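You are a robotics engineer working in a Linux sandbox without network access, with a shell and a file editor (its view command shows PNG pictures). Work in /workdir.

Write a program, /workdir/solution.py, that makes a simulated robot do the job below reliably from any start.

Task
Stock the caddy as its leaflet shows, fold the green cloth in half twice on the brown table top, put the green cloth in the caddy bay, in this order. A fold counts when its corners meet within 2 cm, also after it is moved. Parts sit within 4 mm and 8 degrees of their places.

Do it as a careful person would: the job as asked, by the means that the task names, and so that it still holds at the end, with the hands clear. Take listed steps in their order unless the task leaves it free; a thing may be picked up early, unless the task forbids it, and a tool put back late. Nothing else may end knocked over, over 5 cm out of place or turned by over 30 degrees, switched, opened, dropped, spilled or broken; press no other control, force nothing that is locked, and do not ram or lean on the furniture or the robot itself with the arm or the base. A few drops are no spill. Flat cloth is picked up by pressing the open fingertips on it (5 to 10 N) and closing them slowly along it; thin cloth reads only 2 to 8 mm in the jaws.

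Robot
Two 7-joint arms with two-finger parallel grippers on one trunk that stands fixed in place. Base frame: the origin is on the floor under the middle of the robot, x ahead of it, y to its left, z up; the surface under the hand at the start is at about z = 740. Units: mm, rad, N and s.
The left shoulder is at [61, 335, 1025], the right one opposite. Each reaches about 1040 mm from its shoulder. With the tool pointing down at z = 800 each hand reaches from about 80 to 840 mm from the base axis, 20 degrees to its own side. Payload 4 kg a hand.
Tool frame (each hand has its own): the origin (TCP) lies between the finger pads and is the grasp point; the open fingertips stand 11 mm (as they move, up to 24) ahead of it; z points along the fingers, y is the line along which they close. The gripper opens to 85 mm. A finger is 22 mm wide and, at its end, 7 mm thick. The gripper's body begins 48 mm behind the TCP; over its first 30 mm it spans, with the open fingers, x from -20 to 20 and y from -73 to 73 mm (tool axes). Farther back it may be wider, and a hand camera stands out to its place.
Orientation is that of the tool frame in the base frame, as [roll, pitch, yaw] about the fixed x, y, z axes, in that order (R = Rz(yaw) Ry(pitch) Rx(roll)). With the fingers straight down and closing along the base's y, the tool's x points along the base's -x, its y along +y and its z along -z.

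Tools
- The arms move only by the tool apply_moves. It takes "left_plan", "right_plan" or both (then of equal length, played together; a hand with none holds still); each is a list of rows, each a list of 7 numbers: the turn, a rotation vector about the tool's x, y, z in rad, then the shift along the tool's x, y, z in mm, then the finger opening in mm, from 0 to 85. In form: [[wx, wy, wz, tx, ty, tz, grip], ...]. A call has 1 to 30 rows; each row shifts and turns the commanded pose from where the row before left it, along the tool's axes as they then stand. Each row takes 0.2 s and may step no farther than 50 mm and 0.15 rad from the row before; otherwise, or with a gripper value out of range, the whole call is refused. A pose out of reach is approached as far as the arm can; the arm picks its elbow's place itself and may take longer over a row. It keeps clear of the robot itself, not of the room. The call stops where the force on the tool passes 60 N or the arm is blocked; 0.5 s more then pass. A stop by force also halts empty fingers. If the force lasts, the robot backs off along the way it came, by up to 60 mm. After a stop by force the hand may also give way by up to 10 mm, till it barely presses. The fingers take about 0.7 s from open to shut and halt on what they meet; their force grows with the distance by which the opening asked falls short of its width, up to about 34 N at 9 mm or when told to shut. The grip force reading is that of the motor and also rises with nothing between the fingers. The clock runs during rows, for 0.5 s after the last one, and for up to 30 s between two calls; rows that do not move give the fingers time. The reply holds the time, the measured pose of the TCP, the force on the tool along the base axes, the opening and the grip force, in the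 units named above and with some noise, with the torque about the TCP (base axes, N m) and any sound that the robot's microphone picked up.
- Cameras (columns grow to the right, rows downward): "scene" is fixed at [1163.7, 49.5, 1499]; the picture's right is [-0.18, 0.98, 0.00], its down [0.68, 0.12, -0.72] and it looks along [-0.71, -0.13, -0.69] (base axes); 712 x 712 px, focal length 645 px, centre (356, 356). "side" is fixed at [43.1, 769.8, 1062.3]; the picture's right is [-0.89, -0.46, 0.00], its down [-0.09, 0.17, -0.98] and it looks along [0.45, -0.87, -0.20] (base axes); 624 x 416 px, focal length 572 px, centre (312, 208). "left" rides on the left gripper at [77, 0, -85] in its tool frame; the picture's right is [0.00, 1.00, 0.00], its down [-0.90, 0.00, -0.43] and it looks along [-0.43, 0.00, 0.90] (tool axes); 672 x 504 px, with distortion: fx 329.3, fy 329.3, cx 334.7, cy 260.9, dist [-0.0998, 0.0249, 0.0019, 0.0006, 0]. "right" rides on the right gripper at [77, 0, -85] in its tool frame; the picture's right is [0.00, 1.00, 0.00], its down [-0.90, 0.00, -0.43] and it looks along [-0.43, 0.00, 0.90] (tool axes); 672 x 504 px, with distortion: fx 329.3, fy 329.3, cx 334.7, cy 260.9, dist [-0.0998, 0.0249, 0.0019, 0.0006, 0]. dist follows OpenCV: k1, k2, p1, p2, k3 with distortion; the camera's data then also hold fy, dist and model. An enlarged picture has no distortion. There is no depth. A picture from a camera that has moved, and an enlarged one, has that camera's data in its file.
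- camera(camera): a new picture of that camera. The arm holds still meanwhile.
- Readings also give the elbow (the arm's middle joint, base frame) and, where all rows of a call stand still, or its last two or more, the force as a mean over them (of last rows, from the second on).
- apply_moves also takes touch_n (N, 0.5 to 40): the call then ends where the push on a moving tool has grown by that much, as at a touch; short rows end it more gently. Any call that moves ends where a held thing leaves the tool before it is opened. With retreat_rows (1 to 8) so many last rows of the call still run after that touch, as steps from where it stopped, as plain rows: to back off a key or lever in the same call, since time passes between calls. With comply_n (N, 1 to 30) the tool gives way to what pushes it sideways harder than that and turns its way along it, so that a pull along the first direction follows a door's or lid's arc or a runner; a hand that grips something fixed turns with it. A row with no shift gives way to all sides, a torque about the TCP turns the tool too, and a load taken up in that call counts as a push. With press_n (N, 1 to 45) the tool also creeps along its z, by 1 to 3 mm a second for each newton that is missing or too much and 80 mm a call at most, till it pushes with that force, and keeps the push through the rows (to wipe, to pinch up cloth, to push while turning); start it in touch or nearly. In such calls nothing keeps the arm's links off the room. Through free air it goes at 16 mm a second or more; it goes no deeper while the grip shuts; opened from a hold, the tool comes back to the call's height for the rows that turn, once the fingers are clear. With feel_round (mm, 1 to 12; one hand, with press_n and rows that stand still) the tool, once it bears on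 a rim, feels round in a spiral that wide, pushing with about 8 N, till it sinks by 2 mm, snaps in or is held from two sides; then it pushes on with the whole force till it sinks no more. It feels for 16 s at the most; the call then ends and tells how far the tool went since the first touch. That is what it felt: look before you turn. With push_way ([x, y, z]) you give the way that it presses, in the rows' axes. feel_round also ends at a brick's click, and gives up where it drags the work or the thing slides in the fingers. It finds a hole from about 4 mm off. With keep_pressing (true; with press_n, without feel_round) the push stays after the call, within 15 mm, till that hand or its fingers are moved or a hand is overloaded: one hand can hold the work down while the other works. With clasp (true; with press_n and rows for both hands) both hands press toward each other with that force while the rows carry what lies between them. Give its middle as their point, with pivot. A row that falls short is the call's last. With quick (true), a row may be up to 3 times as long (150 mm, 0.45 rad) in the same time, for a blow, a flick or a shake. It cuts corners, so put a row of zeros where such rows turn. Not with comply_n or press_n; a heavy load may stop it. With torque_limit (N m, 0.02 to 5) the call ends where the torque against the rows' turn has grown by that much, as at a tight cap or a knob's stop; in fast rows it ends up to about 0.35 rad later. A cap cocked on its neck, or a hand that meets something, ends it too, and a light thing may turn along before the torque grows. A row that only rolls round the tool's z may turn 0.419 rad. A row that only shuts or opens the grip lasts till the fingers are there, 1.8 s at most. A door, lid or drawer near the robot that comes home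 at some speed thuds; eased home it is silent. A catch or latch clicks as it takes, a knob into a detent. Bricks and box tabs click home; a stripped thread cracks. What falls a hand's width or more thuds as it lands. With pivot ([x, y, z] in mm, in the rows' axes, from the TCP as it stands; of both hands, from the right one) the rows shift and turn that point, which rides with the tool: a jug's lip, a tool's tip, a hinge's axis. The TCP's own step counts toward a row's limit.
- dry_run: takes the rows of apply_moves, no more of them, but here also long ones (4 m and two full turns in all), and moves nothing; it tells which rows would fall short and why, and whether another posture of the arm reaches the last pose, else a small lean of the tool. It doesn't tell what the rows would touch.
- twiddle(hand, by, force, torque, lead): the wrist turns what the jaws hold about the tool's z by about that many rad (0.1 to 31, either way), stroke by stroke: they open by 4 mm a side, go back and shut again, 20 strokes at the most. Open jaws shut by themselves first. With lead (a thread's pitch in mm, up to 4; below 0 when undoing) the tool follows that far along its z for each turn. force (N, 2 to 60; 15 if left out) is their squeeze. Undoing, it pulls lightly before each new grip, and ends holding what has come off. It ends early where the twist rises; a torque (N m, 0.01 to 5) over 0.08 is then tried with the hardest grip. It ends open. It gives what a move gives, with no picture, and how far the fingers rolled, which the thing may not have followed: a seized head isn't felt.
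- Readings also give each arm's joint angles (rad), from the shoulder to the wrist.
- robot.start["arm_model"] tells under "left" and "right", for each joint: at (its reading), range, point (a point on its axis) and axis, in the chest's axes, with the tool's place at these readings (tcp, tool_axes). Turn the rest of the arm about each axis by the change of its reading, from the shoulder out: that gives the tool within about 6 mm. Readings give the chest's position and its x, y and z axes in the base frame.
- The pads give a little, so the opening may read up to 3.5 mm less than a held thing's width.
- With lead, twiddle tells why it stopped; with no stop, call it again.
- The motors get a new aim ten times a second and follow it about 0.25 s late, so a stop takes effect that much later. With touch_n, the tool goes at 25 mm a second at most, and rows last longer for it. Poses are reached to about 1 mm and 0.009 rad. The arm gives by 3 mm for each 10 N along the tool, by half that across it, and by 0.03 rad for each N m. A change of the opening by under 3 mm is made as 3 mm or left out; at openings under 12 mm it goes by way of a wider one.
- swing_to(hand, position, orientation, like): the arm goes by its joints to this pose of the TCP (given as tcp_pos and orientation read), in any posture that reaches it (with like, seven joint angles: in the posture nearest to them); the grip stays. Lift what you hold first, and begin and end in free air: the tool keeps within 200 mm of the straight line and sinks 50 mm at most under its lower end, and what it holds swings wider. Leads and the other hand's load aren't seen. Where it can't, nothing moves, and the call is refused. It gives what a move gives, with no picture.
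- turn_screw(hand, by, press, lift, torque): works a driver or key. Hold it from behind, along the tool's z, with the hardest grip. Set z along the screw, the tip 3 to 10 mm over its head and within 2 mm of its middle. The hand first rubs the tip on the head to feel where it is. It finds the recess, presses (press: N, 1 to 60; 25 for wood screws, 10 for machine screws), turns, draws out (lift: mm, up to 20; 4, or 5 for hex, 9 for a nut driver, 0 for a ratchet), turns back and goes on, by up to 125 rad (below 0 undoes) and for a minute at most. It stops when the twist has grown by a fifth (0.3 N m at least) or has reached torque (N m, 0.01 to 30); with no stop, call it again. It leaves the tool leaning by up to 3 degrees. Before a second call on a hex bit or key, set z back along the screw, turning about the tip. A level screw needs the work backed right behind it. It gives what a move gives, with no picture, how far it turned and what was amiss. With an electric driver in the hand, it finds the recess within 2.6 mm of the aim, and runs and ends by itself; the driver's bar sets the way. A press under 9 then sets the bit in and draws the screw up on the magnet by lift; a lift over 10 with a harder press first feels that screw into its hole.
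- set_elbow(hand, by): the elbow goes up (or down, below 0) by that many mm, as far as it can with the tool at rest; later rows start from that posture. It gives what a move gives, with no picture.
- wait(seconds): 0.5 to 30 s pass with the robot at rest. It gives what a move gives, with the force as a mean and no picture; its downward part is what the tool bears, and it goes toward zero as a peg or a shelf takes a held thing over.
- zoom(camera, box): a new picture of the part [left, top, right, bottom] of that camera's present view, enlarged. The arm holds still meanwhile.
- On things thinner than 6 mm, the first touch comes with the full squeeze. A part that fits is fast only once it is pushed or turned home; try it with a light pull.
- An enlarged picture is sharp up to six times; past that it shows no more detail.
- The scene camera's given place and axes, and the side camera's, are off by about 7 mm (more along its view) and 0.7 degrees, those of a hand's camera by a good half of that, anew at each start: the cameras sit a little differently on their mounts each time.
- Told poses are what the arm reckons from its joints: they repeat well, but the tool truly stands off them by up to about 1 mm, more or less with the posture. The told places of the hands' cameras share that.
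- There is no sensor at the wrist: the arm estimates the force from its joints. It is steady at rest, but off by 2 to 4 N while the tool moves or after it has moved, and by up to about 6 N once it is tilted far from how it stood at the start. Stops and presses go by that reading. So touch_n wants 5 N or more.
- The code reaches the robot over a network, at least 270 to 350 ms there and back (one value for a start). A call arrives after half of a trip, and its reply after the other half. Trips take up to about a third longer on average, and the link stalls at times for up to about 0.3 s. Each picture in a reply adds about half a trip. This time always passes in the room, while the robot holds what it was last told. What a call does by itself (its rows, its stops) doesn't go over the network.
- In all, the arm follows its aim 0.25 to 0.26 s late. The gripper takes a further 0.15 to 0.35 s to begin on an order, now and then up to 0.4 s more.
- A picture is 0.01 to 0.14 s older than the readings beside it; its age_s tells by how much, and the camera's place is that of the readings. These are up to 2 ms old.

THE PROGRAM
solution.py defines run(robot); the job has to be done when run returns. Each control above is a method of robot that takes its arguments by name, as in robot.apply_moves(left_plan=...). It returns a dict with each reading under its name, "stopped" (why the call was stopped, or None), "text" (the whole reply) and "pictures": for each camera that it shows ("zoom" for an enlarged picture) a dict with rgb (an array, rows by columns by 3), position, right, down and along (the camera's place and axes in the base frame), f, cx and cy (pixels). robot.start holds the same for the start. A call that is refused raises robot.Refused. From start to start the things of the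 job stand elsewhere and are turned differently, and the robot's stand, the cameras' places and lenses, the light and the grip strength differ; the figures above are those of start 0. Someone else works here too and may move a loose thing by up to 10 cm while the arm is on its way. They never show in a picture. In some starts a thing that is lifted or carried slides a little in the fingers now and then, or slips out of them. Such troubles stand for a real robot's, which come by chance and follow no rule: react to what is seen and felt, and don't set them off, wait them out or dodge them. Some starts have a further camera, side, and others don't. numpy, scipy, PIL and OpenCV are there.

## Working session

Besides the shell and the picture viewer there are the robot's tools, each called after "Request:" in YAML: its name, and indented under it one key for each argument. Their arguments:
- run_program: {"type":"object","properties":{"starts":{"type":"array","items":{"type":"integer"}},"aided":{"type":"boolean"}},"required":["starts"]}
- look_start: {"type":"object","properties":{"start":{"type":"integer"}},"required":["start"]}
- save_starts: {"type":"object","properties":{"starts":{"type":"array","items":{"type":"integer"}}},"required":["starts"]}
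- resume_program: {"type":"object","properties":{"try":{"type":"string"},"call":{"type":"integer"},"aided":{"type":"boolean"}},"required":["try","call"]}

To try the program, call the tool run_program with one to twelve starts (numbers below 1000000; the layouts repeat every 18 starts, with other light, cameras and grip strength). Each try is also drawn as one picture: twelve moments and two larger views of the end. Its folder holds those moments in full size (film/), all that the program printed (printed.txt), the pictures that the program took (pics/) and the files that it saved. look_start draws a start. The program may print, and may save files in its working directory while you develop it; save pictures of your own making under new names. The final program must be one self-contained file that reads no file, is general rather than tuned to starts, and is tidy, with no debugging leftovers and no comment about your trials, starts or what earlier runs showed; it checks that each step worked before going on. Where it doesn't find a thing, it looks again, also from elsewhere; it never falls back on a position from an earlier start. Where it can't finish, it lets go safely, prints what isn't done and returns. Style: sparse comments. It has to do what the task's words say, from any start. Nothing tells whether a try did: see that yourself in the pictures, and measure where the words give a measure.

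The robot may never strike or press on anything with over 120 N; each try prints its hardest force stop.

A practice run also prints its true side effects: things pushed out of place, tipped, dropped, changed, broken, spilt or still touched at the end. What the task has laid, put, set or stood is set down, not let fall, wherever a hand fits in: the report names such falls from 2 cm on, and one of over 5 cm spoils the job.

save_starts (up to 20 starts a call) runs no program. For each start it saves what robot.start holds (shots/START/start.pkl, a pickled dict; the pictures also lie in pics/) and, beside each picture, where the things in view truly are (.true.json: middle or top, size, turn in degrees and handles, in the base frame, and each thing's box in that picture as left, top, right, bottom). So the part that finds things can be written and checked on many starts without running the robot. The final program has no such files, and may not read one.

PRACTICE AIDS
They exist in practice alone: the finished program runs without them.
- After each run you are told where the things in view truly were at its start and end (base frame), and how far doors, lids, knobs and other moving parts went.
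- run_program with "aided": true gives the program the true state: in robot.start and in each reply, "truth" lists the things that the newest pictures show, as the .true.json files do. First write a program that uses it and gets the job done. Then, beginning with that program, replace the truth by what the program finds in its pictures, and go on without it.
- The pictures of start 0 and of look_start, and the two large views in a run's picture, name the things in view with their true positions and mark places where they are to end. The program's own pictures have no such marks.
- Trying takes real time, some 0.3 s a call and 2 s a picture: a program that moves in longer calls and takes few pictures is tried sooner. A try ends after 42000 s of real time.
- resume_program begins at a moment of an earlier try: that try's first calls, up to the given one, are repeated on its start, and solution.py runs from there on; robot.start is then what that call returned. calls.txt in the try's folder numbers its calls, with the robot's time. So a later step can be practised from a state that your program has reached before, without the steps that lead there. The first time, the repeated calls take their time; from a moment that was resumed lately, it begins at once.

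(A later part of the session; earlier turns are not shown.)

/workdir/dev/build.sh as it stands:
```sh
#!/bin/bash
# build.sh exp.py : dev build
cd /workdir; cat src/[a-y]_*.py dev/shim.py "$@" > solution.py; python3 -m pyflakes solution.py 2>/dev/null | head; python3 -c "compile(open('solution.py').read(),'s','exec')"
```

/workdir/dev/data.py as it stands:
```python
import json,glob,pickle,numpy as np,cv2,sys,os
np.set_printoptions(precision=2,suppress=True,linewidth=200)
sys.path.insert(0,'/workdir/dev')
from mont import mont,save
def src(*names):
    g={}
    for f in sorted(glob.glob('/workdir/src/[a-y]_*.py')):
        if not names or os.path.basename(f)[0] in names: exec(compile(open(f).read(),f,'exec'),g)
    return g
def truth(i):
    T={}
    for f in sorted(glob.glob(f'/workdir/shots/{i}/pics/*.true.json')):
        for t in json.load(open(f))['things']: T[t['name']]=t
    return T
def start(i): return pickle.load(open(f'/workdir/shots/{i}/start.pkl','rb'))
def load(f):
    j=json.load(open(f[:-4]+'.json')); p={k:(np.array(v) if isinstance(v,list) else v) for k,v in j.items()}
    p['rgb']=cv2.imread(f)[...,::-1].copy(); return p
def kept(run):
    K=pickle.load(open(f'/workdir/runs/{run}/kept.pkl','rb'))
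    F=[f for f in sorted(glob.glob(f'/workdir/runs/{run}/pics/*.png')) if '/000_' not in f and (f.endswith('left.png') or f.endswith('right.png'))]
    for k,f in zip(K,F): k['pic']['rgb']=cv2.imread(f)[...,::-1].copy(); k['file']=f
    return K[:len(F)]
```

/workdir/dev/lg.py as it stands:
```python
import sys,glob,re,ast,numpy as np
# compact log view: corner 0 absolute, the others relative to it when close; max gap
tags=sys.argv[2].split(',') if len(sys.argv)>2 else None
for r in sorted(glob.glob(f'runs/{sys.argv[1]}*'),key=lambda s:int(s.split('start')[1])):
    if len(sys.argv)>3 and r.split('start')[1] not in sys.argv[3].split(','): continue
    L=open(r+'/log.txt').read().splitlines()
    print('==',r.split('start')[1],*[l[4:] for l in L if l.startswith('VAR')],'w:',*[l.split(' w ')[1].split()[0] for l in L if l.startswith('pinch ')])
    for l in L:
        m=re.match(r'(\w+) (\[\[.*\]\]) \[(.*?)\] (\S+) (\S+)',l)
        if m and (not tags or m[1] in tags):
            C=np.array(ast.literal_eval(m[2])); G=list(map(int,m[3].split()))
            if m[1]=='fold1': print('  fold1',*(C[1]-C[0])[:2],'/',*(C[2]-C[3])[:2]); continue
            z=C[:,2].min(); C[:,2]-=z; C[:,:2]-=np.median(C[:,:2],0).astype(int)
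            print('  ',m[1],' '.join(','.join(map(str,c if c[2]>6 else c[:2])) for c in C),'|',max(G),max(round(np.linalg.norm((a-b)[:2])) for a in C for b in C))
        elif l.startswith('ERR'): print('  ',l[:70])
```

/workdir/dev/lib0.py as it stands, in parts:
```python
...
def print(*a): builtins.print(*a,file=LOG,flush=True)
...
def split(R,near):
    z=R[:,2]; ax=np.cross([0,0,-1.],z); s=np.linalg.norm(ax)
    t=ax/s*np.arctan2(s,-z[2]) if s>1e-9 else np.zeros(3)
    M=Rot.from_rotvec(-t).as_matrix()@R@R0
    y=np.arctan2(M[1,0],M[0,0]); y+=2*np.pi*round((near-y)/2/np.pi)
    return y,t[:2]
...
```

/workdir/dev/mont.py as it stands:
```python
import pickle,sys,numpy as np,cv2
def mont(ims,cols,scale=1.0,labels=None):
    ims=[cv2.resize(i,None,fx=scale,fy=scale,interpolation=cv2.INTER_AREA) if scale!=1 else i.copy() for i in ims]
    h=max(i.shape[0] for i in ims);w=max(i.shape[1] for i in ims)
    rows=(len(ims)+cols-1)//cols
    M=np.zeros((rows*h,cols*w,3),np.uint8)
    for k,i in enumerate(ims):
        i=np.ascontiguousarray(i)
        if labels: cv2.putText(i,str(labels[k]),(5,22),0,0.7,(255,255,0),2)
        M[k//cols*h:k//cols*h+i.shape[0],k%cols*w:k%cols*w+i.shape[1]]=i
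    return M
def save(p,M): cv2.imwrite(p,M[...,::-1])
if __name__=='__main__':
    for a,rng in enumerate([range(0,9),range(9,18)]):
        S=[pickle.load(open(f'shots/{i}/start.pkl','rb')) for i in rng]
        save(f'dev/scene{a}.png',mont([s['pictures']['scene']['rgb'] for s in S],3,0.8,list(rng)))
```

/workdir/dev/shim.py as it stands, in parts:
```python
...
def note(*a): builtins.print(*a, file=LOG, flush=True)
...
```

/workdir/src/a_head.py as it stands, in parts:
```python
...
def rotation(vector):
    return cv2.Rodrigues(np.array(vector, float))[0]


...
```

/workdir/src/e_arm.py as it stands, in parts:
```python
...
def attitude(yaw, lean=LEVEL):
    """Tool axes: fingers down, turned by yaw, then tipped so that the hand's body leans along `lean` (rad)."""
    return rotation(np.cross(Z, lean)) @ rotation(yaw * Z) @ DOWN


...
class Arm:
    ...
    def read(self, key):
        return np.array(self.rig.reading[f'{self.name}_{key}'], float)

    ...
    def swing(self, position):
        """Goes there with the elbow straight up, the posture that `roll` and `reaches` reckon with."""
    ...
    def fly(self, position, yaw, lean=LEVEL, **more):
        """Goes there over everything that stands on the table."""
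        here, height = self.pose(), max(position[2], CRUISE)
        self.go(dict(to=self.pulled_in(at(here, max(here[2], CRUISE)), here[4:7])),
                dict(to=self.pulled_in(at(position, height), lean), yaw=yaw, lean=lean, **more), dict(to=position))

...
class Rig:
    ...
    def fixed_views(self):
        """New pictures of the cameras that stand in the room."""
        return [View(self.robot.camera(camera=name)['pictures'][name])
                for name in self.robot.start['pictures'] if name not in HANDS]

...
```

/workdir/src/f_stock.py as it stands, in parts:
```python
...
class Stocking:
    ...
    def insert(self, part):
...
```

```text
truly, at the start (base frame, mm): blue caddy middle [604.0, -321.0, 773.0], turned -92.0 degrees; filler tub middle [782.0, -122.0, 761.0], turned 38.0 degrees; roller sleeve middle [479.0, -118.0, 778.0], turned 3.0 degrees; stain bottle middle [594.0, -117.0, 773.0], turned 131.0 degrees; green cloth middle [594.0, 123.0, 741.0], its own corners [[485.0, -100.0, 741.0], [780.0, -24.0, 741.0], [697.0, 331.0, 741.0], [402.0, 255.0, 741.0]], 100% lying open; brown table top top [730.0, 225.0, 740.0], turned -90.0 degrees; caddy bay top [639.0, -322.0, 746.0], turned -92.0 degrees
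truly, at the end (base frame, mm): blue caddy middle [604.0, -321.0, 773.0], turned -92.0 degrees; filler tub middle [479.0, -257.0, 767.0], turned -9.0 degrees; roller sleeve middle [475.0, -322.0, 800.0], turned 52.0 degrees; stain bottle middle [474.0, -378.0, 779.0], turned -155.0 degrees; green cloth middle [668.0, -269.0, 766.0], its own corners [[663.0, -306.0, 747.0], [784.0, -240.0, 744.0], [682.0, -154.0, 742.0], [686.0, -248.0, 747.0]], 30% lying open; brown table top top [730.0, 225.0, 740.0], turned -90.0 degrees; caddy bay top [639.0, -322.0, 746.0], turned -92.0 degrees; white mailer right front ear middle [455.0, 460.0, 741.0], turned to -0.0 degrees (shut 90.0, open 0.0); white mailer front wall middle [454.0, 570.0, 741.0], turned to 0.0 degrees (shut 90.0, open 0.0); white mailer right outer wall middle [540.0, 452.0, 741.0], turned to -0.0 degrees (shut 90.0, open 0.0); white mailer middle [540.0, 570.0, 741.0], turned -90.0 degrees; white mailer right inner wall middle [540.0, 387.0, 741.0], turned to 0.0 degrees (shut 90.0, open 0.0); white mailer left front ear middle [455.0, 680.0, 741.0], turned to -0.0 degrees (shut 90.0, open 0.0); white mailer right back ear middle [624.0, 460.0, 741.0], turned to 0.0 degrees (shut 90.0, open 0.0); leaflet middle [939.0, -76.0, 873.0], turned -87.0 degrees; white mailer back wall middle [626.0, 570.0, 741.0], turned to -0.0 degrees (shut 90.0, open 0.0)
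truly, parts that move: white mailer right front ear turns from 90 (shut) to 0 (open) degrees: -0 at the start, -0 to -0 on the way, -0 at the end; white mailer front wall turns from 90 (shut) to 0 (open) degrees: 0 at the start, 0 to 0 on the way, 0 at the end; white mailer right outer wall turns from 90 (shut) to 0 (open) degrees: -0 at the start, -0 to -0 on the way, -0 at the end; white mailer right wall top turns from 90 (shut) to 0 (open) degrees: 0 at the start, 0 to 0 on the way, 0 at the end; white mailer right inner wall turns from 90 (shut) to 0 (open) degrees: 0 at the start, 0 to 0 on the way, 0 at the end; white mailer left front ear turns from 90 (shut) to 0 (open) degrees: -0 at the start, -0 to -0 on the way, -0 at the end; white mailer right back ear turns from 90 (shut) to 0 (open) degrees: 0 at the start, 0 to 0 on the way, 0 at the end; white mailer back wall turns from 90 (shut) to 0 (open) degrees: -0 at the start, -0 to -0 on the way, -0 at the end

start 119: the program ran to its end; ended at 244 s after 108 calls; force stops 0; side effects: none; picture: runs/017_start119/film.png
truly, at the start (base frame, mm): blue caddy middle [550.0, -361.0, 773.0], turned -89.0 degrees; filler tub middle [467.0, -205.0, 761.0], turned -88.0 degrees; roller sleeve middle [606.0, -198.0, 778.0], turned -101.0 degrees; stain bottle middle [400.0, -214.0, 773.0], turned 140.0 degrees; green cloth middle [550.0, 95.0, 741.0], its own corners [[424.0, -119.0, 741.0], [724.0, -66.0, 741.0], [670.0, 294.0, 741.0], [369.0, 242.0, 741.0]], 100% lying open; brown table top top [680.0, 175.0, 740.0], turned -90.0 degrees; caddy bay top [585.0, -360.0, 746.0], turned -89.0 degrees; leaflet middle [874.0, -163.0, 873.0], turned -93.0 degrees; white mailer right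 inner wall middle [490.0, 337.0, 741.0], turned to 0.0 degrees (shut 90.0, open 0.0)
truly, at the end (base frame, mm): blue caddy middle [550.0, -361.0, 773.0], turned -89.0 degrees; filler tub middle [423.0, -304.0, 767.0], turned -156.0 degrees; roller sleeve middle [423.0, -370.0, 800.0], turned -114.0 degrees; stain bottle middle [424.0, -427.0, 779.0], turned -174.0 degrees; green cloth middle [579.0, -334.0, 762.0], its own corners [[662.0, -440.0, 747.0], [669.0, -334.0, 754.0], [631.0, -291.0, 750.0], [605.0, -386.0, 752.0]], 26% lying open; brown table top top [680.0, 175.0, 740.0], turned -90.0 degrees; caddy bay top [585.0, -360.0, 746.0], turned -89.0 degrees; white mailer front wall middle [404.0, 520.0, 741.0], turned to 0.0 degrees (shut 90.0, open 0.0); white mailer right front ear middle [405.0, 410.0, 741.0], turned to -0.0 degrees (shut 90.0, open 0.0); white mailer middle [490.0, 520.0, 741.0], turned -90.0 degrees; white mailer right outer wall middle [490.0, 402.0, 741.0], turned to -0.0 degrees (shut 90.0, open 0.0); white mailer left front ear middle [405.0, 630.0, 741.0], turned to -0.0 degrees (shut 90.0, open 0.0); white mailer right wall top middle [490.0, 369.0, 741.0], turned to 0.0 degrees (shut 90.0, open 0.0); white mailer right inner wall middle [490.0, 337.0, 741.0], turned to 0.0 degrees (shut 90.0, open 0.0); white mailer left outer wall middle [490.0, 638.0, 741.0], turned to -0.0 degrees (shut 90.0, open 0.0); white mailer back wall middle [576.0, 520.0, 741.0], turned to -0.0 degrees (shut 90.0, open 0.0)
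truly, parts that move: white mailer right inner wall turns from 90 (shut) to 0 (open) degrees: 0 at the start, 0 to 0 on the way, 0 at the end; white mailer front wall turns from 90 (shut) to 0 (open) degrees: 0 at the start, 0 to 0 on the way, 0 at the end; white mailer right front ear turns from 90 (shut) to 0 (open) degrees: -0 at the start, -0 to -0 on the way, -0 at the end; white mailer right outer wall turns from 90 (shut) to 0 (open) degrees: -0 at the start, -0 to -0 on the way, -0 at the end; white mailer left front ear turns from 90 (shut) to 0 (open) degrees: -0 at the start, -0 to -0 on the way, -0 at the end; white mailer right wall top turns from 90 (shut) to 0 (open) degrees: 0 at the start, 0 to 0 on the way, 0 at the end; white mailer left outer wall turns from 90 (shut) to 0 (open) degrees: -0 at the start, -0 to -0 on the way, -0 at the end; white mailer back wall turns from 90 (shut) to 0 (open) degrees: -0 at the start, -0 to -0 on the way, -0 at the end

start 121: the program ran to its end; ended at 302 s after 148 calls; force stops 0; side effects: none; picture: runs/017_start121/film.png
truly, at the start (base frame, mm): blue caddy middle [600.0, -366.0, 773.0], turned -93.0 degrees; filler tub middle [566.0, -213.0, 761.0], turned -97.0 degrees; roller sleeve middle [642.0, -174.0, 778.0], turned 138.0 degrees; stain bottle middle [476.0, -198.0, 773.0], turned 135.0 degrees; green cloth middle [586.0, 109.0, 741.0], its own corners [[454.0, -101.0, 741.0], [756.0, -57.0, 741.0], [711.0, 305.0, 741.0], [409.0, 261.0, 741.0]], 100% lying open; brown table top top [730.0, 175.0, 740.0], turned -90.0 degrees; caddy bay top [635.0, -368.0, 746.0], turned -93.0 degrees; white mailer right inner wall middle [540.0, 337.0, 741.0], turned to 0.0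 degrees (shut 90.0, open 0.0); white mailer right wall top middle [540.0, 369.0, 741.0], turned to 0.0 degrees (shut 90.0, open 0.0); white mailer right outer wall middle [540.0, 402.0, 741.0], turned to -0.0 degrees (shut 90.0, open 0.0); white mailer right front ear middle [455.0, 410.0, 741.0], turned to -0.0 degrees (shut 90.0, open 0.0); white mailer right back ear middle [625.0, 410.0, 741.0], turned to 0.0 degrees (shut 90.0, open 0.0)
truly, at the end (base frame, mm): blue caddy middle [600.0, -366.0, 773.0], turned -93.0 degrees; filler tub middle [476.0, -299.0, 767.0], turned -161.0 degrees; roller sleeve middle [473.0, -365.0, 800.0], turned 120.0 degrees; stain bottle middle [470.0, -422.0, 779.0], turned -154.0 degrees; green cloth middle [624.0, -355.0, 751.0], its own corners [[698.0, -440.0, 753.0], [719.0, -408.0, 754.0], [715.0, -429.0, 749.0], [705.0, -430.0, 749.0]], 28% lying open; brown table top top [730.0, 175.0, 740.0], turned -90.0 degrees; caddy bay top [635.0, -367.0, 746.0], turned -93.0 degrees; white mailer front wall middle [454.0, 520.0, 741.0], turned to 0.0 degrees (shut 90.0, open 0.0); white mailer right front ear middle [455.0, 410.0, 741.0], turned to -0.0 degrees (shut 90.0, open 0.0); white mailer middle [540.0, 520.0, 741.0], turned -90.0 degrees; white mailer right outer wall middle [540.0, 402.0, 741.0], turned to -0.0 degrees (shut 90.0, open 0.0); white mailer right wall top middle [540.0, 369.0, 741.0], turned to 0.0 degrees (shut 90.0, open 0.0); white mailer right inner wall middle [540.0, 337.0, 741.0], turned to 0.0 degrees (shut 90.0, open 0.0); white mailer left outer wall middle [540.0, 638.0, 741.0], turned to -0.0 degrees (shut 90.0, open 0.0); white mailer back wall middle [626.0, 520.0, 741.0], turned to -0.0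 degrees (shut 90.0, open 0.0); white mailer right back ear middle [625.0, 410.0, 741.0], turned to 0.0 degrees (shut 90.0, open 0.0)
truly, parts that move: white mailer right inner wall turns from 90 (shut) to 0 (open) degrees: 0 at the start, 0 to 0 on the way, 0 at the end; white mailer right wall top turns from 90 (shut) to 0 (open) degrees: 0 at the start, 0 to 0 on the way, 0 at the end; white mailer right outer wall turns from 90 (shut) to 0 (open) degrees: -0 at the start, -0 to -0 on the way, -0 at the end; white mailer right front ear turns from 90 (shut) to 0 (open) degrees: -0 at the start, -0 to -0 on the way, -0 at the end; white mailer right back ear turns from 90 (shut) to 0 (open) degrees: 0 at the start, 0 to 0 on the way, 0 at the end; white mailer front wall turns from 90 (shut) to 0 (open) degrees: 0 at the start, 0 to 0 on the way, 0 at the end; white mailer left outer wall turns from 90 (shut) to 0 (open) degrees: -0 at the start, -0 to -0 on the way, -0 at the end; white mailer back wall turns from 90 (shut) to 0 (open) degrees: -0 at the start, -0 to -0 on the way, -0 at the end

start 122: the program ran to its end; ended at 251 s after 109 calls; force stops 0; side effects: none; picture: runs/017_start122/film.png
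truly, at the start (base frame, mm): blue caddy middle [668.0, -265.0, 773.0], turned -90.0 degrees; filler tub middle [498.0, -110.0, 761.0], turned -163.0 degrees; roller sleeve middle [829.0, -106.0, 778.0], turned -6.0 degrees; stain bottle middle [622.0, -122.0, 773.0], turned 12.0 degrees; green cloth middle [609.0, 202.0, 741.0], its own corners [[465.0, 0.0, 741.0], [769.0, 27.0, 741.0], [745.0, 391.0, 741.0], [441.0, 364.0, 741.0]], 100% lying open; brown table top top [780.0, 275.0, 740.0], turned -90.0 degrees; caddy bay top [703.0, -266.0, 746.0], turned -90.0 degrees; white mailer right inner wall middle [590.0, 437.0, 741.0], turned to 0.0 degrees (shut 90.0, open 0.0); white mailer right wall top middle [590.0, 469.0, 741.0], turned to 0.0 degrees (shut 90.0, open 0.0); white mailer right front ear middle [505.0, 510.0, 741.0], turned to -0.0 degrees (shut 90.0, open 0.0); white mailer right outer wall middle [590.0, 502.0, 741.0], turned to -0.0 degrees (shut 90.0, open 0.0)
truly, at the end (base frame, mm): blue caddy middle [665.0, -264.0, 773.0], turned -90.0 degrees; filler tub middle [539.0, -202.0, 767.0], turned 114.0 degrees; roller sleeve middle [537.0, -269.0, 800.0], turned -22.0 degrees; stain bottle middle [537.0, -325.0, 779.0], turned 27.0 degrees; green cloth middle [683.0, -252.0, 751.0], its own corners [[768.0, -330.0, 761.0], [779.0, -307.0, 755.0], [777.0, -323.0, 749.0], [771.0, -318.0, 747.0]], 28% lying open; brown table top top [780.0, 275.0, 740.0], turned -90.0 degrees; caddy bay top [700.0, -264.0, 746.0], turned -90.0 degrees; white mailer right front ear middle [505.0, 510.0, 741.0], turned to -0.0 degrees (shut 90.0, open 0.0); white mailer front wall middle [504.0, 620.0, 741.0], turned to 0.0 degrees (shut 90.0, open 0.0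); leaflet middle [983.0, -131.0, 873.0], turned -85.0 degrees; white mailer right wall top middle [590.0, 469.0, 741.0], turned to 0.0 degrees (shut 90.0, open 0.0); white mailer right outer wall middle [590.0, 502.0, 741.0], turned to -0.0 degrees (shut 90.0, open 0.0); white mailer right inner wall middle [590.0, 437.0, 741.0], turned to 0.0 degrees (shut 90.0, open 0.0); white mailer middle [590.0, 620.0, 741.0], turned -90.0 degrees; white mailer left front ear middle [505.0, 730.0, 741.0], turned to -0.0 degrees (shut 90.0, open 0.0); white mailer right back ear middle [674.0, 510.0, 741.0], turned to 0.0 degrees (shut 90.0, open 0.0)
truly, parts that move: white mailer right inner wall turns from 90 (shut) to 0 (open) degrees: 0 at the start, 0 to 0 on the way, 0 at the end; white mailer right wall top turns from 90 (shut) to 0 (open) degrees: 0 at the start, 0 to 0 on the way, 0 at the end; white mailer right front ear turns from 90 (shut) to 0 (open) degrees: -0 at the start, -0 to -0 on the way, -0 at the end; white mailer right outer wall turns from 90 (shut) to 0 (open) degrees: -0 at the start, -0 to -0 on the way, -0 at the end; white mailer front wall turns from 90 (shut) to 0 (open) degrees: 0 at the start, 0 to 0 on the way, 0 at the end; white mailer right back ear turns from 90 (shut) to 0 (open) degrees: 0 at the start, 0 to 0 on the way, 0 at the end; white mailer back wall turns from 90 (shut) to 0 (open) degrees: -0 at the start, -0 to -0 on the way, -0 at the end; white mailer left outer wall turns from 90 (shut) to 0 (open) degrees: -0 at the start, -0 to -0 on the way, -0 at the end

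start 123: the program ran to its end; ended at 294 s after 130 calls; force stops 0; side effects: none; picture: runs/017_start123/film.png
truly, at the start (base frame, mm): blue caddy middle [571.0, -253.0, 773.0], turned 90.0 degrees; filler tub middle [468.0, -81.0, 761.0], turned -104.0 degrees; roller sleeve middle [541.0, -69.0, 778.0], turned 39.0 degrees; stain bottle middle [703.0, -9.0, 774.0], turned -43.0 degrees; green cloth middle [593.0, 180.0, 741.0], its own corners [[430.0, -8.0, 741.0], [734.0, -10.0, 741.0], [745.0, 354.0, 741.0], [442.0, 357.0, 741.0]], 100% lying open; brown table top top [680.0, 275.0, 740.0], turned -90.0 degrees; caddy bay top [536.0, -253.0, 746.0], turned 90.0 degrees; white mailer right inner wall middle [490.0, 437.0, 741.0], turned to 0.0 degrees (shut 90.0, open 0.0); white mailer right wall top middle [490.0, 469.0, 741.0], turned to 0.0 degrees (shut 90.0, open 0.0); white mailer right outer wall middle [490.0, 502.0, 741.0], turned to -0.0 degrees (shut 90.0, open 0.0)
truly, at the end (base frame, mm): blue caddy middle [576.0, -254.0, 773.0], turned 89.0 degrees; filler tub middle [701.0, -315.0, 767.0], turned 0.0 degrees; roller sleeve middle [703.0, -250.0, 800.0], turned 156.0 degrees; stain bottle middle [704.0, -194.0, 779.0], turned 101.0 degrees; green cloth middle [533.0, -242.0, 751.0], its own corners [[609.0, -333.0, 749.0], [631.0, -293.0, 754.0], [629.0, -308.0, 750.0], [622.0, -308.0, 748.0]], 28% lying open; brown table top top [680.0, 275.0, 740.0], turned -90.0 degrees; caddy bay top [541.0, -253.0, 746.0], turned 89.0 degrees; white mailer right front ear middle [405.0, 510.0, 741.0], turned to -0.0 degrees (shut 90.0, open 0.0); white mailer right wall top middle [490.0, 469.0, 741.0], turned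 to 0.0 degrees (shut 90.0, open 0.0); white mailer right outer wall middle [490.0, 502.0, 741.0], turned to -0.0 degrees (shut 90.0, open 0.0); white mailer right inner wall middle [490.0, 437.0, 741.0], turned to 0.0 degrees (shut 90.0, open 0.0); white mailer front wall middle [404.0, 620.0, 741.0], turned to 0.0 degrees (shut 90.0, open 0.0); white mailer middle [490.0, 620.0, 741.0], turned -90.0 degrees; white mailer right back ear middle [574.0, 510.0, 741.0], turned to 0.0 degrees (shut 90.0, open 0.0); white mailer back wall middle [576.0, 620.0, 741.0], turned to -0.0 degrees (shut 90.0, open 0.0); white mailer left front ear middle [405.0, 730.0, 741.0], turned to -0.0 degrees (shut 90.0, open 0.0)
truly, parts that move: white mailer right inner wall turns from 90 (shut) to 0 (open) degrees: 0 at the start, 0 to 0 on the way, 0 at the end; white mailer right wall top turns from 90 (shut) to 0 (open) degrees: 0 at the start, 0 to 0 on the way, 0 at the end; white mailer right outer wall turns from 90 (shut) to 0 (open) degrees: -0 at the start, -0 to -0 on the way, -0 at the end; white mailer right front ear turns from 90 (shut) to 0 (open) degrees: -0 at the start, -0 to -0 on the way, -0 at the end; white mailer front wall turns from 90 (shut) to 0 (open) degrees: 0 at the start, 0 to 0 on the way, 0 at the end; white mailer right back ear turns from 90 (shut) to 0 (open) degrees: 0 at the start, 0 to 0 on the way, 0 at the end; white mailer back wall turns from 90 (shut) to 0 (open) degrees: -0 at the start, -0 to -0 on the way, -0 at the end; white mailer left front ear turns from 90 (shut) to 0 (open) degrees: -0 at the start, -0 to -0 on the way, -0 at the end
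```

```bash
cd /workdir; python3 dev/lg.py 017 fold2,S13,Apinch,hung,over,bay | grep -v fold1 | cut -c1-130; for s in 108 110 116; do grep -E "^  (tips|widths|tilt|own)|^MOVED" runs/017_start$s/log.txt | cut -c1-130; done
```

```text
== 108 0 {} (41, 62, 0.04, 0, 10) (22, 40, 0.55, 52, 0) w: 2.8 2.8 7.3 4.9 3.8
   fold2 1,-5,15 0,2,7 1,6 0,-2 | 18 11
   S13 2,0,14 0,0,7 1,4 0,-4 | 15 8
   Apinch 22,-21,15 0,2,7 1,6 0,-2 | 37 34
   hung 22,8,34 -13,1,7 -3,-2 3,-4,7 | 45 36
   over 32,-51,14 2,11 -1,13 -13,-11 | 73 72
   bay 33,-64 -1,3 1,8 -13,-4 | 79 79
== 109 1 {2: 0.55} (48, 68, 0.04, 0, 10) (22, 40, 0.55, 52, 0) w: 2.8 6.0 4.4 4.4 6.8
   fold2 -10,-2,15 4,1 -1,11 2,-1 | 22 16
   S13 -20,15,10 8,-6 -1,6 2,-6 | 35 35
   Apinch -18,9,11 10,-11 -1,6 1,-6 | 35 34
   hung -8,7,14 -11,-1 8,1 14,-11,18 | 30 28
   over 18,8,11 4,8 -4,-11 -5,-9,16 | 31 29
   bay 4,8,9 4,8 -3,-11 -23,-9 | 33 32
== 110 2 {} (56, 76, 0.04, 0, 10) (22, 40, 0.55, 52, 0) w: 3.1 2.4 7.3 9.1 8.8
   fold2 -2,-24,20 -1,2,14 2,8 1,-1 | 37 32
   S13 -1,6,13 0,-2 1,2 0,-7 | 18 13
   Apinch 4,-3,14 -1,2 1,6 0,-2 | 16 9
   hung -9,5,22 -2,2 7,-2 2,-12 | 28 20
   over 5,10,21 3,0 -2,-8 -8,0,8 | 29 19
   bay -8,5,13 5,-5,11 5,-8 -4,4 | 22 18
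== 112 4 {1: 0.75} (41, 62, 0.04, 0, 10) (30, 48, 0.55, 52, 0) w: 2.9 2.9 8.4 5.2 7.2
   fold2 0,-5,15 0,0,7 1,8 1,0 | 19 13
   S13 4,2,10 -1,-1 0,7 0,-1 | 11 8
   Apinch 20,-14,9 -1,0,7 0,8 1,0 | 31 30
   hung 22,26,40 -7,-1,15 4,1 -3,-8 | 57 42
   over 34,-18,38 11,16,14 -11,-1 -17,1 | 66 54
   bay -11,-24 7,15,7 4,-1 -3,1 | 43 43
== 113 5 {} (48, 68, 0.04, 0, 10) (30, 48, 0.55, 52, 0) w: 2.3 2.3 6.1 3.4 4.2
   fold2 3,-31,19 -2,5,23 1,4 0,-4 | 39 36
   S13 0,17,9 0,5 1,-5 1,-14 | 32 31
   Apinch 3,10,11 -2,5 0,-5 0,-14 | 27 24
   hung 2,5,9 -8,2 4,-2,9 -2,-26,7 | 31 31
   over 6,-5,10 3,8 -2,-6,10 -10,4,8 | 18 18
   bay 5,-4,11 12,9,7 -4,-4 -14,4 | 27 26
== 114 6 {2: 0.65} (56, 76, 0.04, 0, 10) (30, 48, 0.55, 52, 0) w: 2.4 2.8 3.1 3.5 5.6
   fold2 8,-42,21 1,4 -1,6 0,-4 | 53 49
   S13 6,-3,16 2,3,7 -2,4 -1,-6 | 18 11
   Apinch 10,-2,16 2,2,7 -2,5 -1,-5 | 20 14
   hung 10,23,23 0,3,12 0,-3 -4,-13 | 45 39
   over 12,-13,21 3,-1,13 -2,1 -9,4 | 31 27
   bay -2,-12,16 3,-1,7 11,2 -4,1 | 25 19
== 116 8 {} (41, 62, 0.04, 0, 10) (22, 40, 0.55, 52, 1) w: 2.7 2.3 6.3 4.4 3.6
   fold2 -1,-3,14 -4,4,9 1,5 1,-3 | 15 9
   S13 -1,-3,13 -4,3,8 1,4 1,-4 | 14 9
   Apinch 10,-18,15 -7,4,8 0,5 0,-3 | 29 28
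   hung 11,10,39 -17,-2 -4,1 4,-6 | 46 30
   over 63,-76,26 -13,34 -9,52 9,-35 | 149 147
   bay 26,-87 4,39 -3,69 -5,-39 | 159 159
== 117 9 {1: 0.55} (48, 68, 0.04, 0, 10) (22, 40, 0.55, 52, 1) w: 2.9 2.9 11.6 2.9 0.0
   fold2 56,-138 -5,-25 1,32 0,25 | 179 179
   S13 75,-84 -7,13,14 1,4 0,-4 | 128 127
   Apinch 69,-77 -8,8,19 1,4 0,-4 | 116 115
   hung 46,-53,42 -18,41 -14,25 14,-24,9 | 121 114
   over -8,-100,21 76,46 -11,66 8,-47 | 170 168
   bay -21,-62 100,4 -2,90 2,-4 | 153 153
== 119 11 {} (56, 76, 0.04, 0, 10) (22, 40, 0.55, 52, 1) w: 2.4 2.4 7.6 4.8 2.0
   fold2 3,-33,19 -1,1 0,7 0,-1 | 44 40
   S13 8,-8 1,2 0,6 0,-2 | 17 16
   Apinch 25,-17 1,2 0,6 0,-2 | 34 34
   hung 47,12,52 -13,-1,8 -11,-2 12,1,17 | 79 61
   over 44,-71,20 13,21 -24,64 -12,-22 | 152 151
   bay 16,-80 23,26,7 -15,69 -41,-26 | 152 152
== 121 13 {0: 0.75} (41, 62, 0.04, 0, 10) (30, 48, 0.55, 52, 1) w: 2.3 2.1 6.9 7.6 9.9
   fold2 0,-4,14 -4,3,7 2,6 1,-3 | 17 10
   S13 -1,5,10 -3,-2 2,2 1,-7 | 16 12
   Apinch 4,-1,12 -3,1,7 1,5 0,-4 | 13 9
   hung 8,3,26 -15,11,8 -3,-4 3,-15,8 | 32 32
   over 18,-16,29 2,19,10 -1,2 -6,-3,7 | 43 38
   bay -12,-11 9,21 5,0 -5,-1 | 38 38
== 122 14 {} (48, 68, 0.04, 0, 10) (30, 48, 0.55, 52, 1) w: 2.0 2.3 7.9 3.6 6.5
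   fold2 -1,-15,11 -8,2,8 1,6 1,-2 | 23 21
   S13 -3,7,11 -5,-1 3,2 3,-7 | 19 15
   Apinch 5,-1,14 -7,2,7 0,6 0,-2 | 16 12
   hung 10,4,22 -12,4,12 0,-4 0,-18 | 31 25
   over 5,-11,25 5,13,11 -5,-2 -8,1 | 28 24
   bay -6,-10,14 5,13,8 3,-3 -3,2 | 26 25
== 123 15 {2: 0.65} (56, 76, 0.04, 0, 10) (30, 48, 0.55, 52, 1) w: 2.5 2.8 7.6 6.4 6.7
   fold2 -1,-18,18 -1,1 2,7 2,-1 | 30 25
   S13 0,0,11 -2,1 1,7 1,-1 | 12 8
   Apinch 14,-17,10 -8,1 0,7 0,-1 | 29 28
   hung 21,2,34 -13,1,7 3,-1 -2,-4 | 43 34
   over 12,-26,31 6,12 -6,-1 -9,1 | 48 38
   bay -16,-25 6,15 4,0 -3,0 | 46 46
  tips [529.1  65.6 751.1] [615.8  59.5 748. ]
  tilt 0.4
  widths 3.5 2.4
  own [152.8 -59.7 761.  123.1   2.4 747.  120.1   4.4 747.  108.  -19.6 747. ]
  tips [496.2  46.4 751.7] [580.1  34.9 749.9]
  tilt 0.25
  widths 6.6 4.5
  own [-72.6  47.  773.  -71.3  57.1 756.  -66.8  65.4 752.  -60.3  57.8 760. ]
  tips [528.4  63.9 750.9] [616.1  55.8 749.1]
  tilt 0.4
  widths 4.0 2.3
  own [161.1 -68.3 773.   84.4  41.2 747.   88.3  59.3 747.  106.9 -27.6 747. ]
```

```bash
cd /workdir; for s in 109 112 113 114 117 121 123 122; do echo "== $s"; sed '/^stocked/q' runs/017_start$s/log.txt | grep -E "^(DROP|MISHAP|STOP|ERR|grip|stocked|nudge)" | cut -c1-60 | awk '{printf "%s; ", $0}' | sed 's/MISHAP the//g; s/ tilt / t/g; s/ yaw / y/g; s/grip //g; s/filler //g; s/roller //g; s/stain //g; s/stopped in row//g; s/(right hand): the//g'; echo; done; ls runs/017_start110/pics | tail -12 | tr '\n' ' '
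```

```text
== 109
tub 48.4 29.3 t0.0 y3.67; sleeve 34.4 29.5 t0.15 y3.67; bottle 28.8 29.7 t0.0 y3.67; DROP at row 9 of 17;  bottle slipped; bottle 28.8 30.2 t0.0 y3.4; stocked t 127.7 wall 564; 
== 112
tub 48.4 20.6 t0.0 y6.02; sleeve 34.8 20.3 t0.0 y5.5; DROP at row 16 of 22;  sleeve slipped; sleeve 34.4 20.7 t0.0 y3.14; bottle 28.8 20.4 t0.0 y3.4; stocked t 176.0 wall 743; 
== 113
 tub is not where it was; tub 48.3 41.8 t0.15 y4.45; sleeve 35.0 43.1 t0.0 y3.67; bottle 28.9 42.0 t0.15 y3.67; STOP  4  force on the tool ch; STOP  5  force on the tool ch; STOP  4  force on the tool ch;  bottle does not go into its seat; STOP  7  force on the tool ch; bottle 28.9 43.2 t0.0 y3.4; stocked t 237.6 wall 1174; 
== 114
tub 48.6 35.9 t0.0 y3.67; sleeve 34.3 36.4 t0.0 y5.76; bottle 28.7 37.0 t0.0 y3.4; DROP at row 11 of 17;  bottle slipped; bottle 28.7 36.8 t0.0 y3.14; stocked t 131.8 wall 538; 
== 117
tub 48.8 24.0 t0.3 y3.14; sleeve 34.5 24.4 t0.0 y3.67; DROP at row 7 of 13;  sleeve slipped; sleeve 33.1 23.5 t0.95 y-0.96; sleeve 34.8 24.1 t0.0 y3.14; bottle 28.3 24.0 t0.0 y3.4; stocked t 166.8 wall 763; 
== 121
tub 48.3 29.2 t0.0 y4.45; DROP at row 16 of 22;  tub slipped; tub 48.1 30.2 t0.25 y-2.38; tub 48.1 30.0 t0.0 y3.14; sleeve 34.7 30.0 t0.0 y3.4; bottle 28.8 30.0 t0.0 y3.4; stocked t 159.7 wall 696; 
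== 123
tub 48.4 21.6 t0.0 y3.67; sleeve 34.4 22.1 t0.0 y3.67; bottle 28.3 21.4 t0.15 y3.14; DROP at row 14 of 22;  bottle slipped; bottle 28.8 22.1 t0.0 y3.4; stocked t 148.0 wall 636; 
== 122
tub 48.4 29.9 t0.0 y4.19; STOP  5  force on the tool ch; STOP  3 (right hand): it sank and bears again,; sleeve 34.7 31.1 t0.45 y3.4; bottle 28.4 30.7 t0.0 y4.45; stocked t 105.6 wall 468; 
099_left.json 099_left.png 115_left.json 115_left.png 119_right.json 119_right.png 124_left.json 124_left.png 129_zoom.json 129_zoom.png 137_right.json 137_right.png 
```

```bash
cd /workdir; cat > dev/ab.py <<'E'
import sys,glob,re,ast,numpy as np
# absolute motion of the corners between two tags
run,a,b=sys.argv[1:4]
for r in sorted(glob.glob(f'runs/{run}*'),key=lambda s:int(s.split('start')[1])):
    L=open(r+'/log.txt').read().splitlines(); D={}
    for l in L:
        m=re.match(r'(\w+) (\[\[.*\]\])',l)
        if m: D[m[1]]=np.array(ast.literal_eval(m[2]))
    P=[l for l in L if l.startswith('pinch ')][-2:]
    if a in D and b in D: print(r.split('start')[1],' '.join('%d,%d'%tuple(d[:2]) for d in D[b]-D[a]),'|',*[re.sub(r' +',' ',p[6:]) for p in P] if len(sys.argv)>4 else '')
E
python3 dev/ab.py 017 S13 Apinch p; cat > dev/t27.py <<'E'
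import sys; sys.path.insert(0,'dev')
from data import *
rows=[]
for r in sys.argv[1:]:
    F=sorted(glob.glob(f'runs/{r}/pics/*.png'))[-5:]; F=[F[0],F[2],F[3],F[4]]
    rows.append(np.hstack([cv2.resize(cv2.imread(f)[:440,60:612] if 'zoom' not in f else cv2.imread(f),(390,310),interpolation=cv2.INTER_AREA) for f in F]))
cv2.imwrite('dev/a.png',np.vstack(rows))
E
python3 dev/t27.py 017_start108 017_start110 017_start121 017_start112
```

```text
108 19,-14 -1,9 -1,9 -1,9 | left [521.2 61.1 767.5] F [-0.4 -1.1 11. ] w 4.9 17.4 right [618. 56.5 767.9] F [-1. -3. 8.8] w 3.8 9.3
109 3,-3 3,-2 1,3 0,3 | left [516.5 148.9 772.3] F [-0.2 -2.3 12.7] w 4.4 30.0 right [612.9 161.9 766.2] F [-1.4 -2.3 9.2] w 6.8 10.9
110 9,-10 3,3 4,3 4,4 | left [486.7 42.3 768.2] F [-1.1 -4.1 8.9] w 9.1 21.4 right [582. 30.3 768. ] F [-2.5 -3.7 9. ] w 8.8 19.7
112 9,-2 -7,15 -7,15 -6,15 | left [475.1 16.2 768.1] F [-1.6 -1.6 9. ] w 5.2 14.7 right [569.5 9.1 768.1] F [-2.4 -3.8 8.9] w 7.2 9.6
113 -6,2 -11,9 -10,9 -10,9 | left [545.9 170.1 767.9] F [ 0.1 0. 10.6] w 3.4 42.2 right [642.5 164.7 767.1] F [-0.5 -3. 8.5] w 4.2 42.9
114 1,6 -3,4 -3,6 -3,6 | left [459.1 27.6 767.7] F [-0.4 -0.4 9.1] w 3.5 36.7 right [553.2 42.9 766.7] F [-2.5 -1.2 9.5] w 5.6 23.6
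116 14,-10 0,6 2,6 2,6 | left [520.5 60.4 767.5] F [-2.8 -1.6 9.9] w 4.4 10.9 right [617.5 53.4 768.6] F [-1.6 -1.4 9.9] w 3.6 12.0
117 -5,15 0,3 1,8 1,8 | left [556.7 91.8 767.3] F [-1.9 -2.4 9.6] w 2.9 4.4 right [651.6 62. 764.7] F [-0.4 -1. 8. ] w 0.0 19.5
119 7,0 -10,9 -10,9 -10,9 | left [500.9 30.3 767.9] F [-0.6 0.3 9.8] w 4.8 9.2 right [599. 29.9 767.7] F [-1.8 -2. 8.3] w 2.0 36.8
121 6,-1 1,8 0,8 0,8 | left [526.9 59.2 767.7] F [-2.6 -1.1 10.1] w 7.6 16.8 right [623. 50.2 766. ] F [-2. -1.9 8. ] w 9.9 29.6
122 12,-4 2,7 1,8 1,9 | left [557.7 129.1 767. ] F [ 2.2 -0.6 11. ] w 3.6 30.7 right [651.4 126.1 766. ] F [-2.6 -2.8 9.1] w 6.5 15.1
123 8,-2 -12,15 -7,15 -7,15 | left [485.2 126.2 767.5] F [-1.6 -0.7 10.1] w 6.4 7.5 right [579.9 121.4 769.2] F [-1.1 -4. 8.9] w 6.7 9.6
```

View /workdir/dev/a.png

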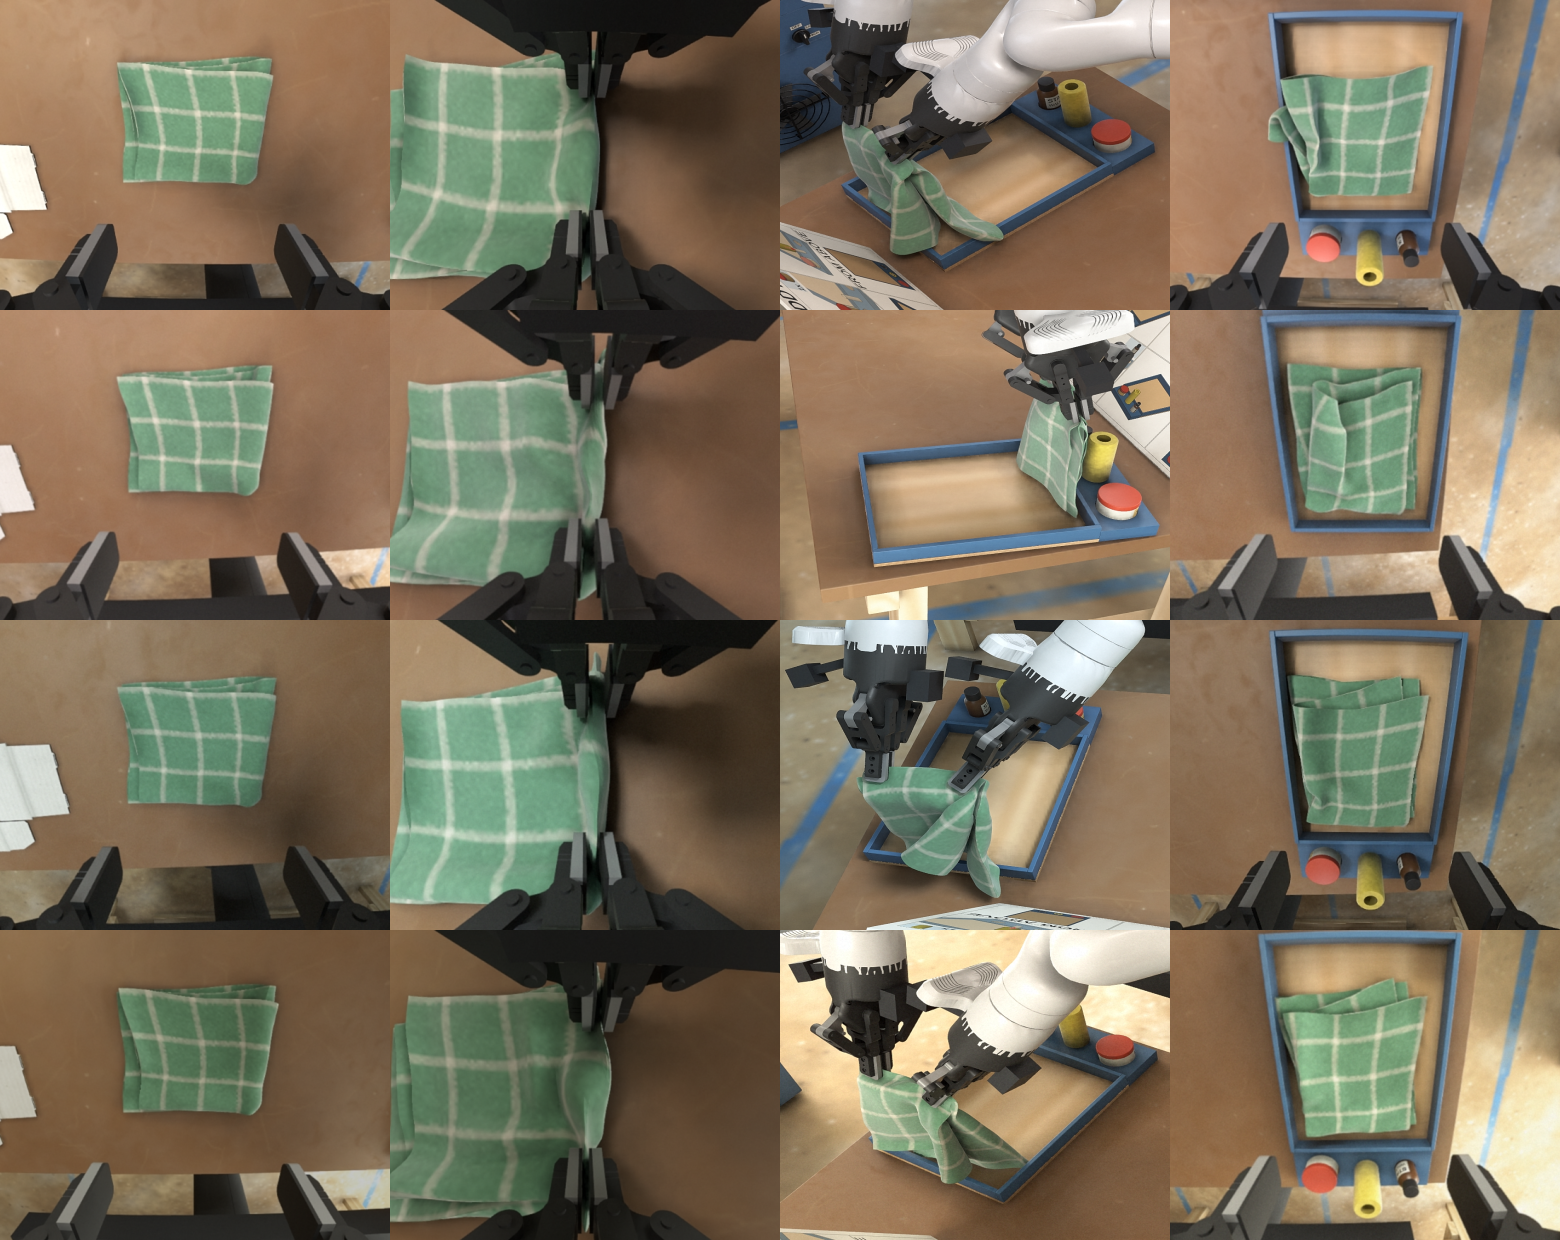

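```bash
cd /workdir
cat > dev/x6.py <<'E'
def run(robot):
    rig = Rig(robot); L, R = rig.left, rig.right
    L.swing(L.home); R.swing(np.array([450, -250, 1000.]))
    for y in (60, 160, 250):
        R.fly(np.array([345, y, 900.]), 1.5 * np.pi, grip=60)
        note('y', y, R.read('joint angles'), R.read('elbow'))
        for s in (0, 0.35, 0.7):
            out = []
            for t in (0.5, 0.65, 0.8, 0.95, 1.1, 1.3):
                A = rotation(-t * Y) @ rotation(s * X) @ attitude(1.5 * np.pi)
                p = np.array([330, y, 745.]) - 24 * A[:, 2]; f = R.axes
                r = robot.dry_run(right_plan=[[*Rotation.from_matrix(f.T @ A).as_rotvec(), *f.T @ (p - R.position), 60]])
                out.append(f'{t}:' + ' '.join(r['text'].split())[:150])
            note(' s', s, *out, sep='\n    ')
    rig.fixed_views()
E
dev/build.sh dev/x6.py
```

```text
(no output)
```

Request:
run_program:
  starts: [112]
  aided: true

```text
start 112: the program crashed; ended at 22 s after 9 calls; force stops 0; side effects: none; picture: runs/018_start112/film.png
truly, at the start (base frame, mm): blue caddy middle [513.0, -364.0, 773.0], turned -91.0 degrees; filler tub middle [706.0, -126.0, 761.0], turned 80.0 degrees; roller sleeve middle [653.0, -205.0, 778.0], turned -27.0 degrees; stain bottle middle [496.0, -171.0, 773.0], turned 81.0 degrees; green cloth middle [586.0, 98.0, 741.0], its own corners [[415.0, -83.0, 741.0], [719.0, -98.0, 741.0], [746.0, 266.0, 741.0], [441.0, 281.0, 741.0]], 100% lying open; brown table top top [680.0, 175.0, 740.0], turned -90.0 degrees; caddy bay top [548.0, -365.0, 746.0], turned -91.0 degrees; white mailer right inner wall middle [490.0, 337.0, 741.0], turned to 0.0 degrees (shut 90.0, open 0.0); white mailer right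 wall top middle [490.0, 369.0, 741.0], turned to 0.0 degrees (shut 90.0, open 0.0); white mailer right outer wall middle [490.0, 402.0, 741.0], turned to -0.0 degrees (shut 90.0, open 0.0); white mailer right front ear middle [405.0, 410.0, 741.0], turned to -0.0 degrees (shut 90.0, open 0.0)
truly, at the end (base frame, mm): blue caddy middle [513.0, -364.0, 773.0], turned -91.0 degrees; filler tub middle [706.0, -126.0, 761.0], turned 80.0 degrees; roller sleeve middle [653.0, -205.0, 778.0], turned -27.0 degrees; stain bottle middle [496.0, -171.0, 773.0], turned 81.0 degrees; green cloth middle [586.0, 98.0, 741.0], its own corners [[415.0, -83.0, 741.0], [719.0, -98.0, 741.0], [746.0, 266.0, 741.0], [441.0, 281.0, 741.0]], 100% lying open; brown table top top [680.0, 175.0, 740.0], turned -90.0 degrees; caddy bay top [548.0, -365.0, 746.0], turned -91.0 degrees; white mailer front wall middle [404.0, 520.0, 741.0], turned to 0.0 degrees (shut 90.0, open 0.0); white mailer right front ear middle [405.0, 410.0, 741.0], turned to -0.0 degrees (shut 90.0, open 0.0); white mailer middle [490.0, 520.0, 741.0], turned -90.0 degrees; white mailer right outer wall middle [490.0, 402.0, 741.0], turned to -0.0 degrees (shut 90.0, open 0.0); white mailer right wall top middle [490.0, 369.0, 741.0], turned to 0.0 degrees (shut 90.0, open 0.0); white mailer right inner wall middle [490.0, 337.0, 741.0], turned to 0.0 degrees (shut 90.0, open 0.0); white mailer back wall middle [576.0, 520.0, 741.0], turned to -0.0 degrees (shut 90.0, open 0.0); white mailer right back ear middle [575.0, 410.0, 741.0], turned to 0.0 degrees (shut 90.0, open 0.0); white mailer left back ear middle [575.0, 630.0, 741.0], turned to 0.0 degrees (shut 90.0, open 0.0)
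truly, parts that move: white mailer right inner wall turns from 90 (shut) to 0 (open) degrees: 0 at the start, 0 to 0 on the way, 0 at the end; white mailer right wall top turns from 90 (shut) to 0 (open) degrees: 0 at the start, 0 to 0 on the way, 0 at the end; white mailer right outer wall turns from 90 (shut) to 0 (open) degrees: -0 at the start, -0 to -0 on the way, -0 at the end; white mailer right front ear turns from 90 (shut) to 0 (open) degrees: -0 at the start, -0 to -0 on the way, -0 at the end; white mailer front wall turns from 90 (shut) to 0 (open) degrees: 0 at the start, 0 to 0 on the way, 0 at the end; white mailer back wall turns from 90 (shut) to 0 (open) degrees: -0 at the start, -0 to -0 on the way, -0 at the end; white mailer right back ear turns from 90 (shut) to 0 (open) degrees: 0 at the start, 0 to 0 on the way, 0 at the end; white mailer left back ear turns from 90 (shut) to 0 (open) degrees: 0 at the start, 0 to 0 on the way, 0 at the end
Traceback (most recent call last):
  File "solution.py", line 1359, in run
    note(' s', s, *out, sep='\n    ')
    ~~~~^^^^^^^^^^^^^^^^^^^^^^^^^^^^^
TypeError: note() got an unexpected keyword argument 'sep'
```

```bash
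cd /workdir; sed -i "s/note(' s', s, \*out, sep='\\\\n    ')/note(' s', s, '\\\\n    '.join(out))/" dev/x6.py; tail -3 dev/x6.py; dev/build.sh dev/x6.py
```

```text
                out.append(f'{t}:' + ' '.join(r['text'].split())[:150])
            note(' s', s, '\n    '.join(out))
    rig.fixed_views()
```

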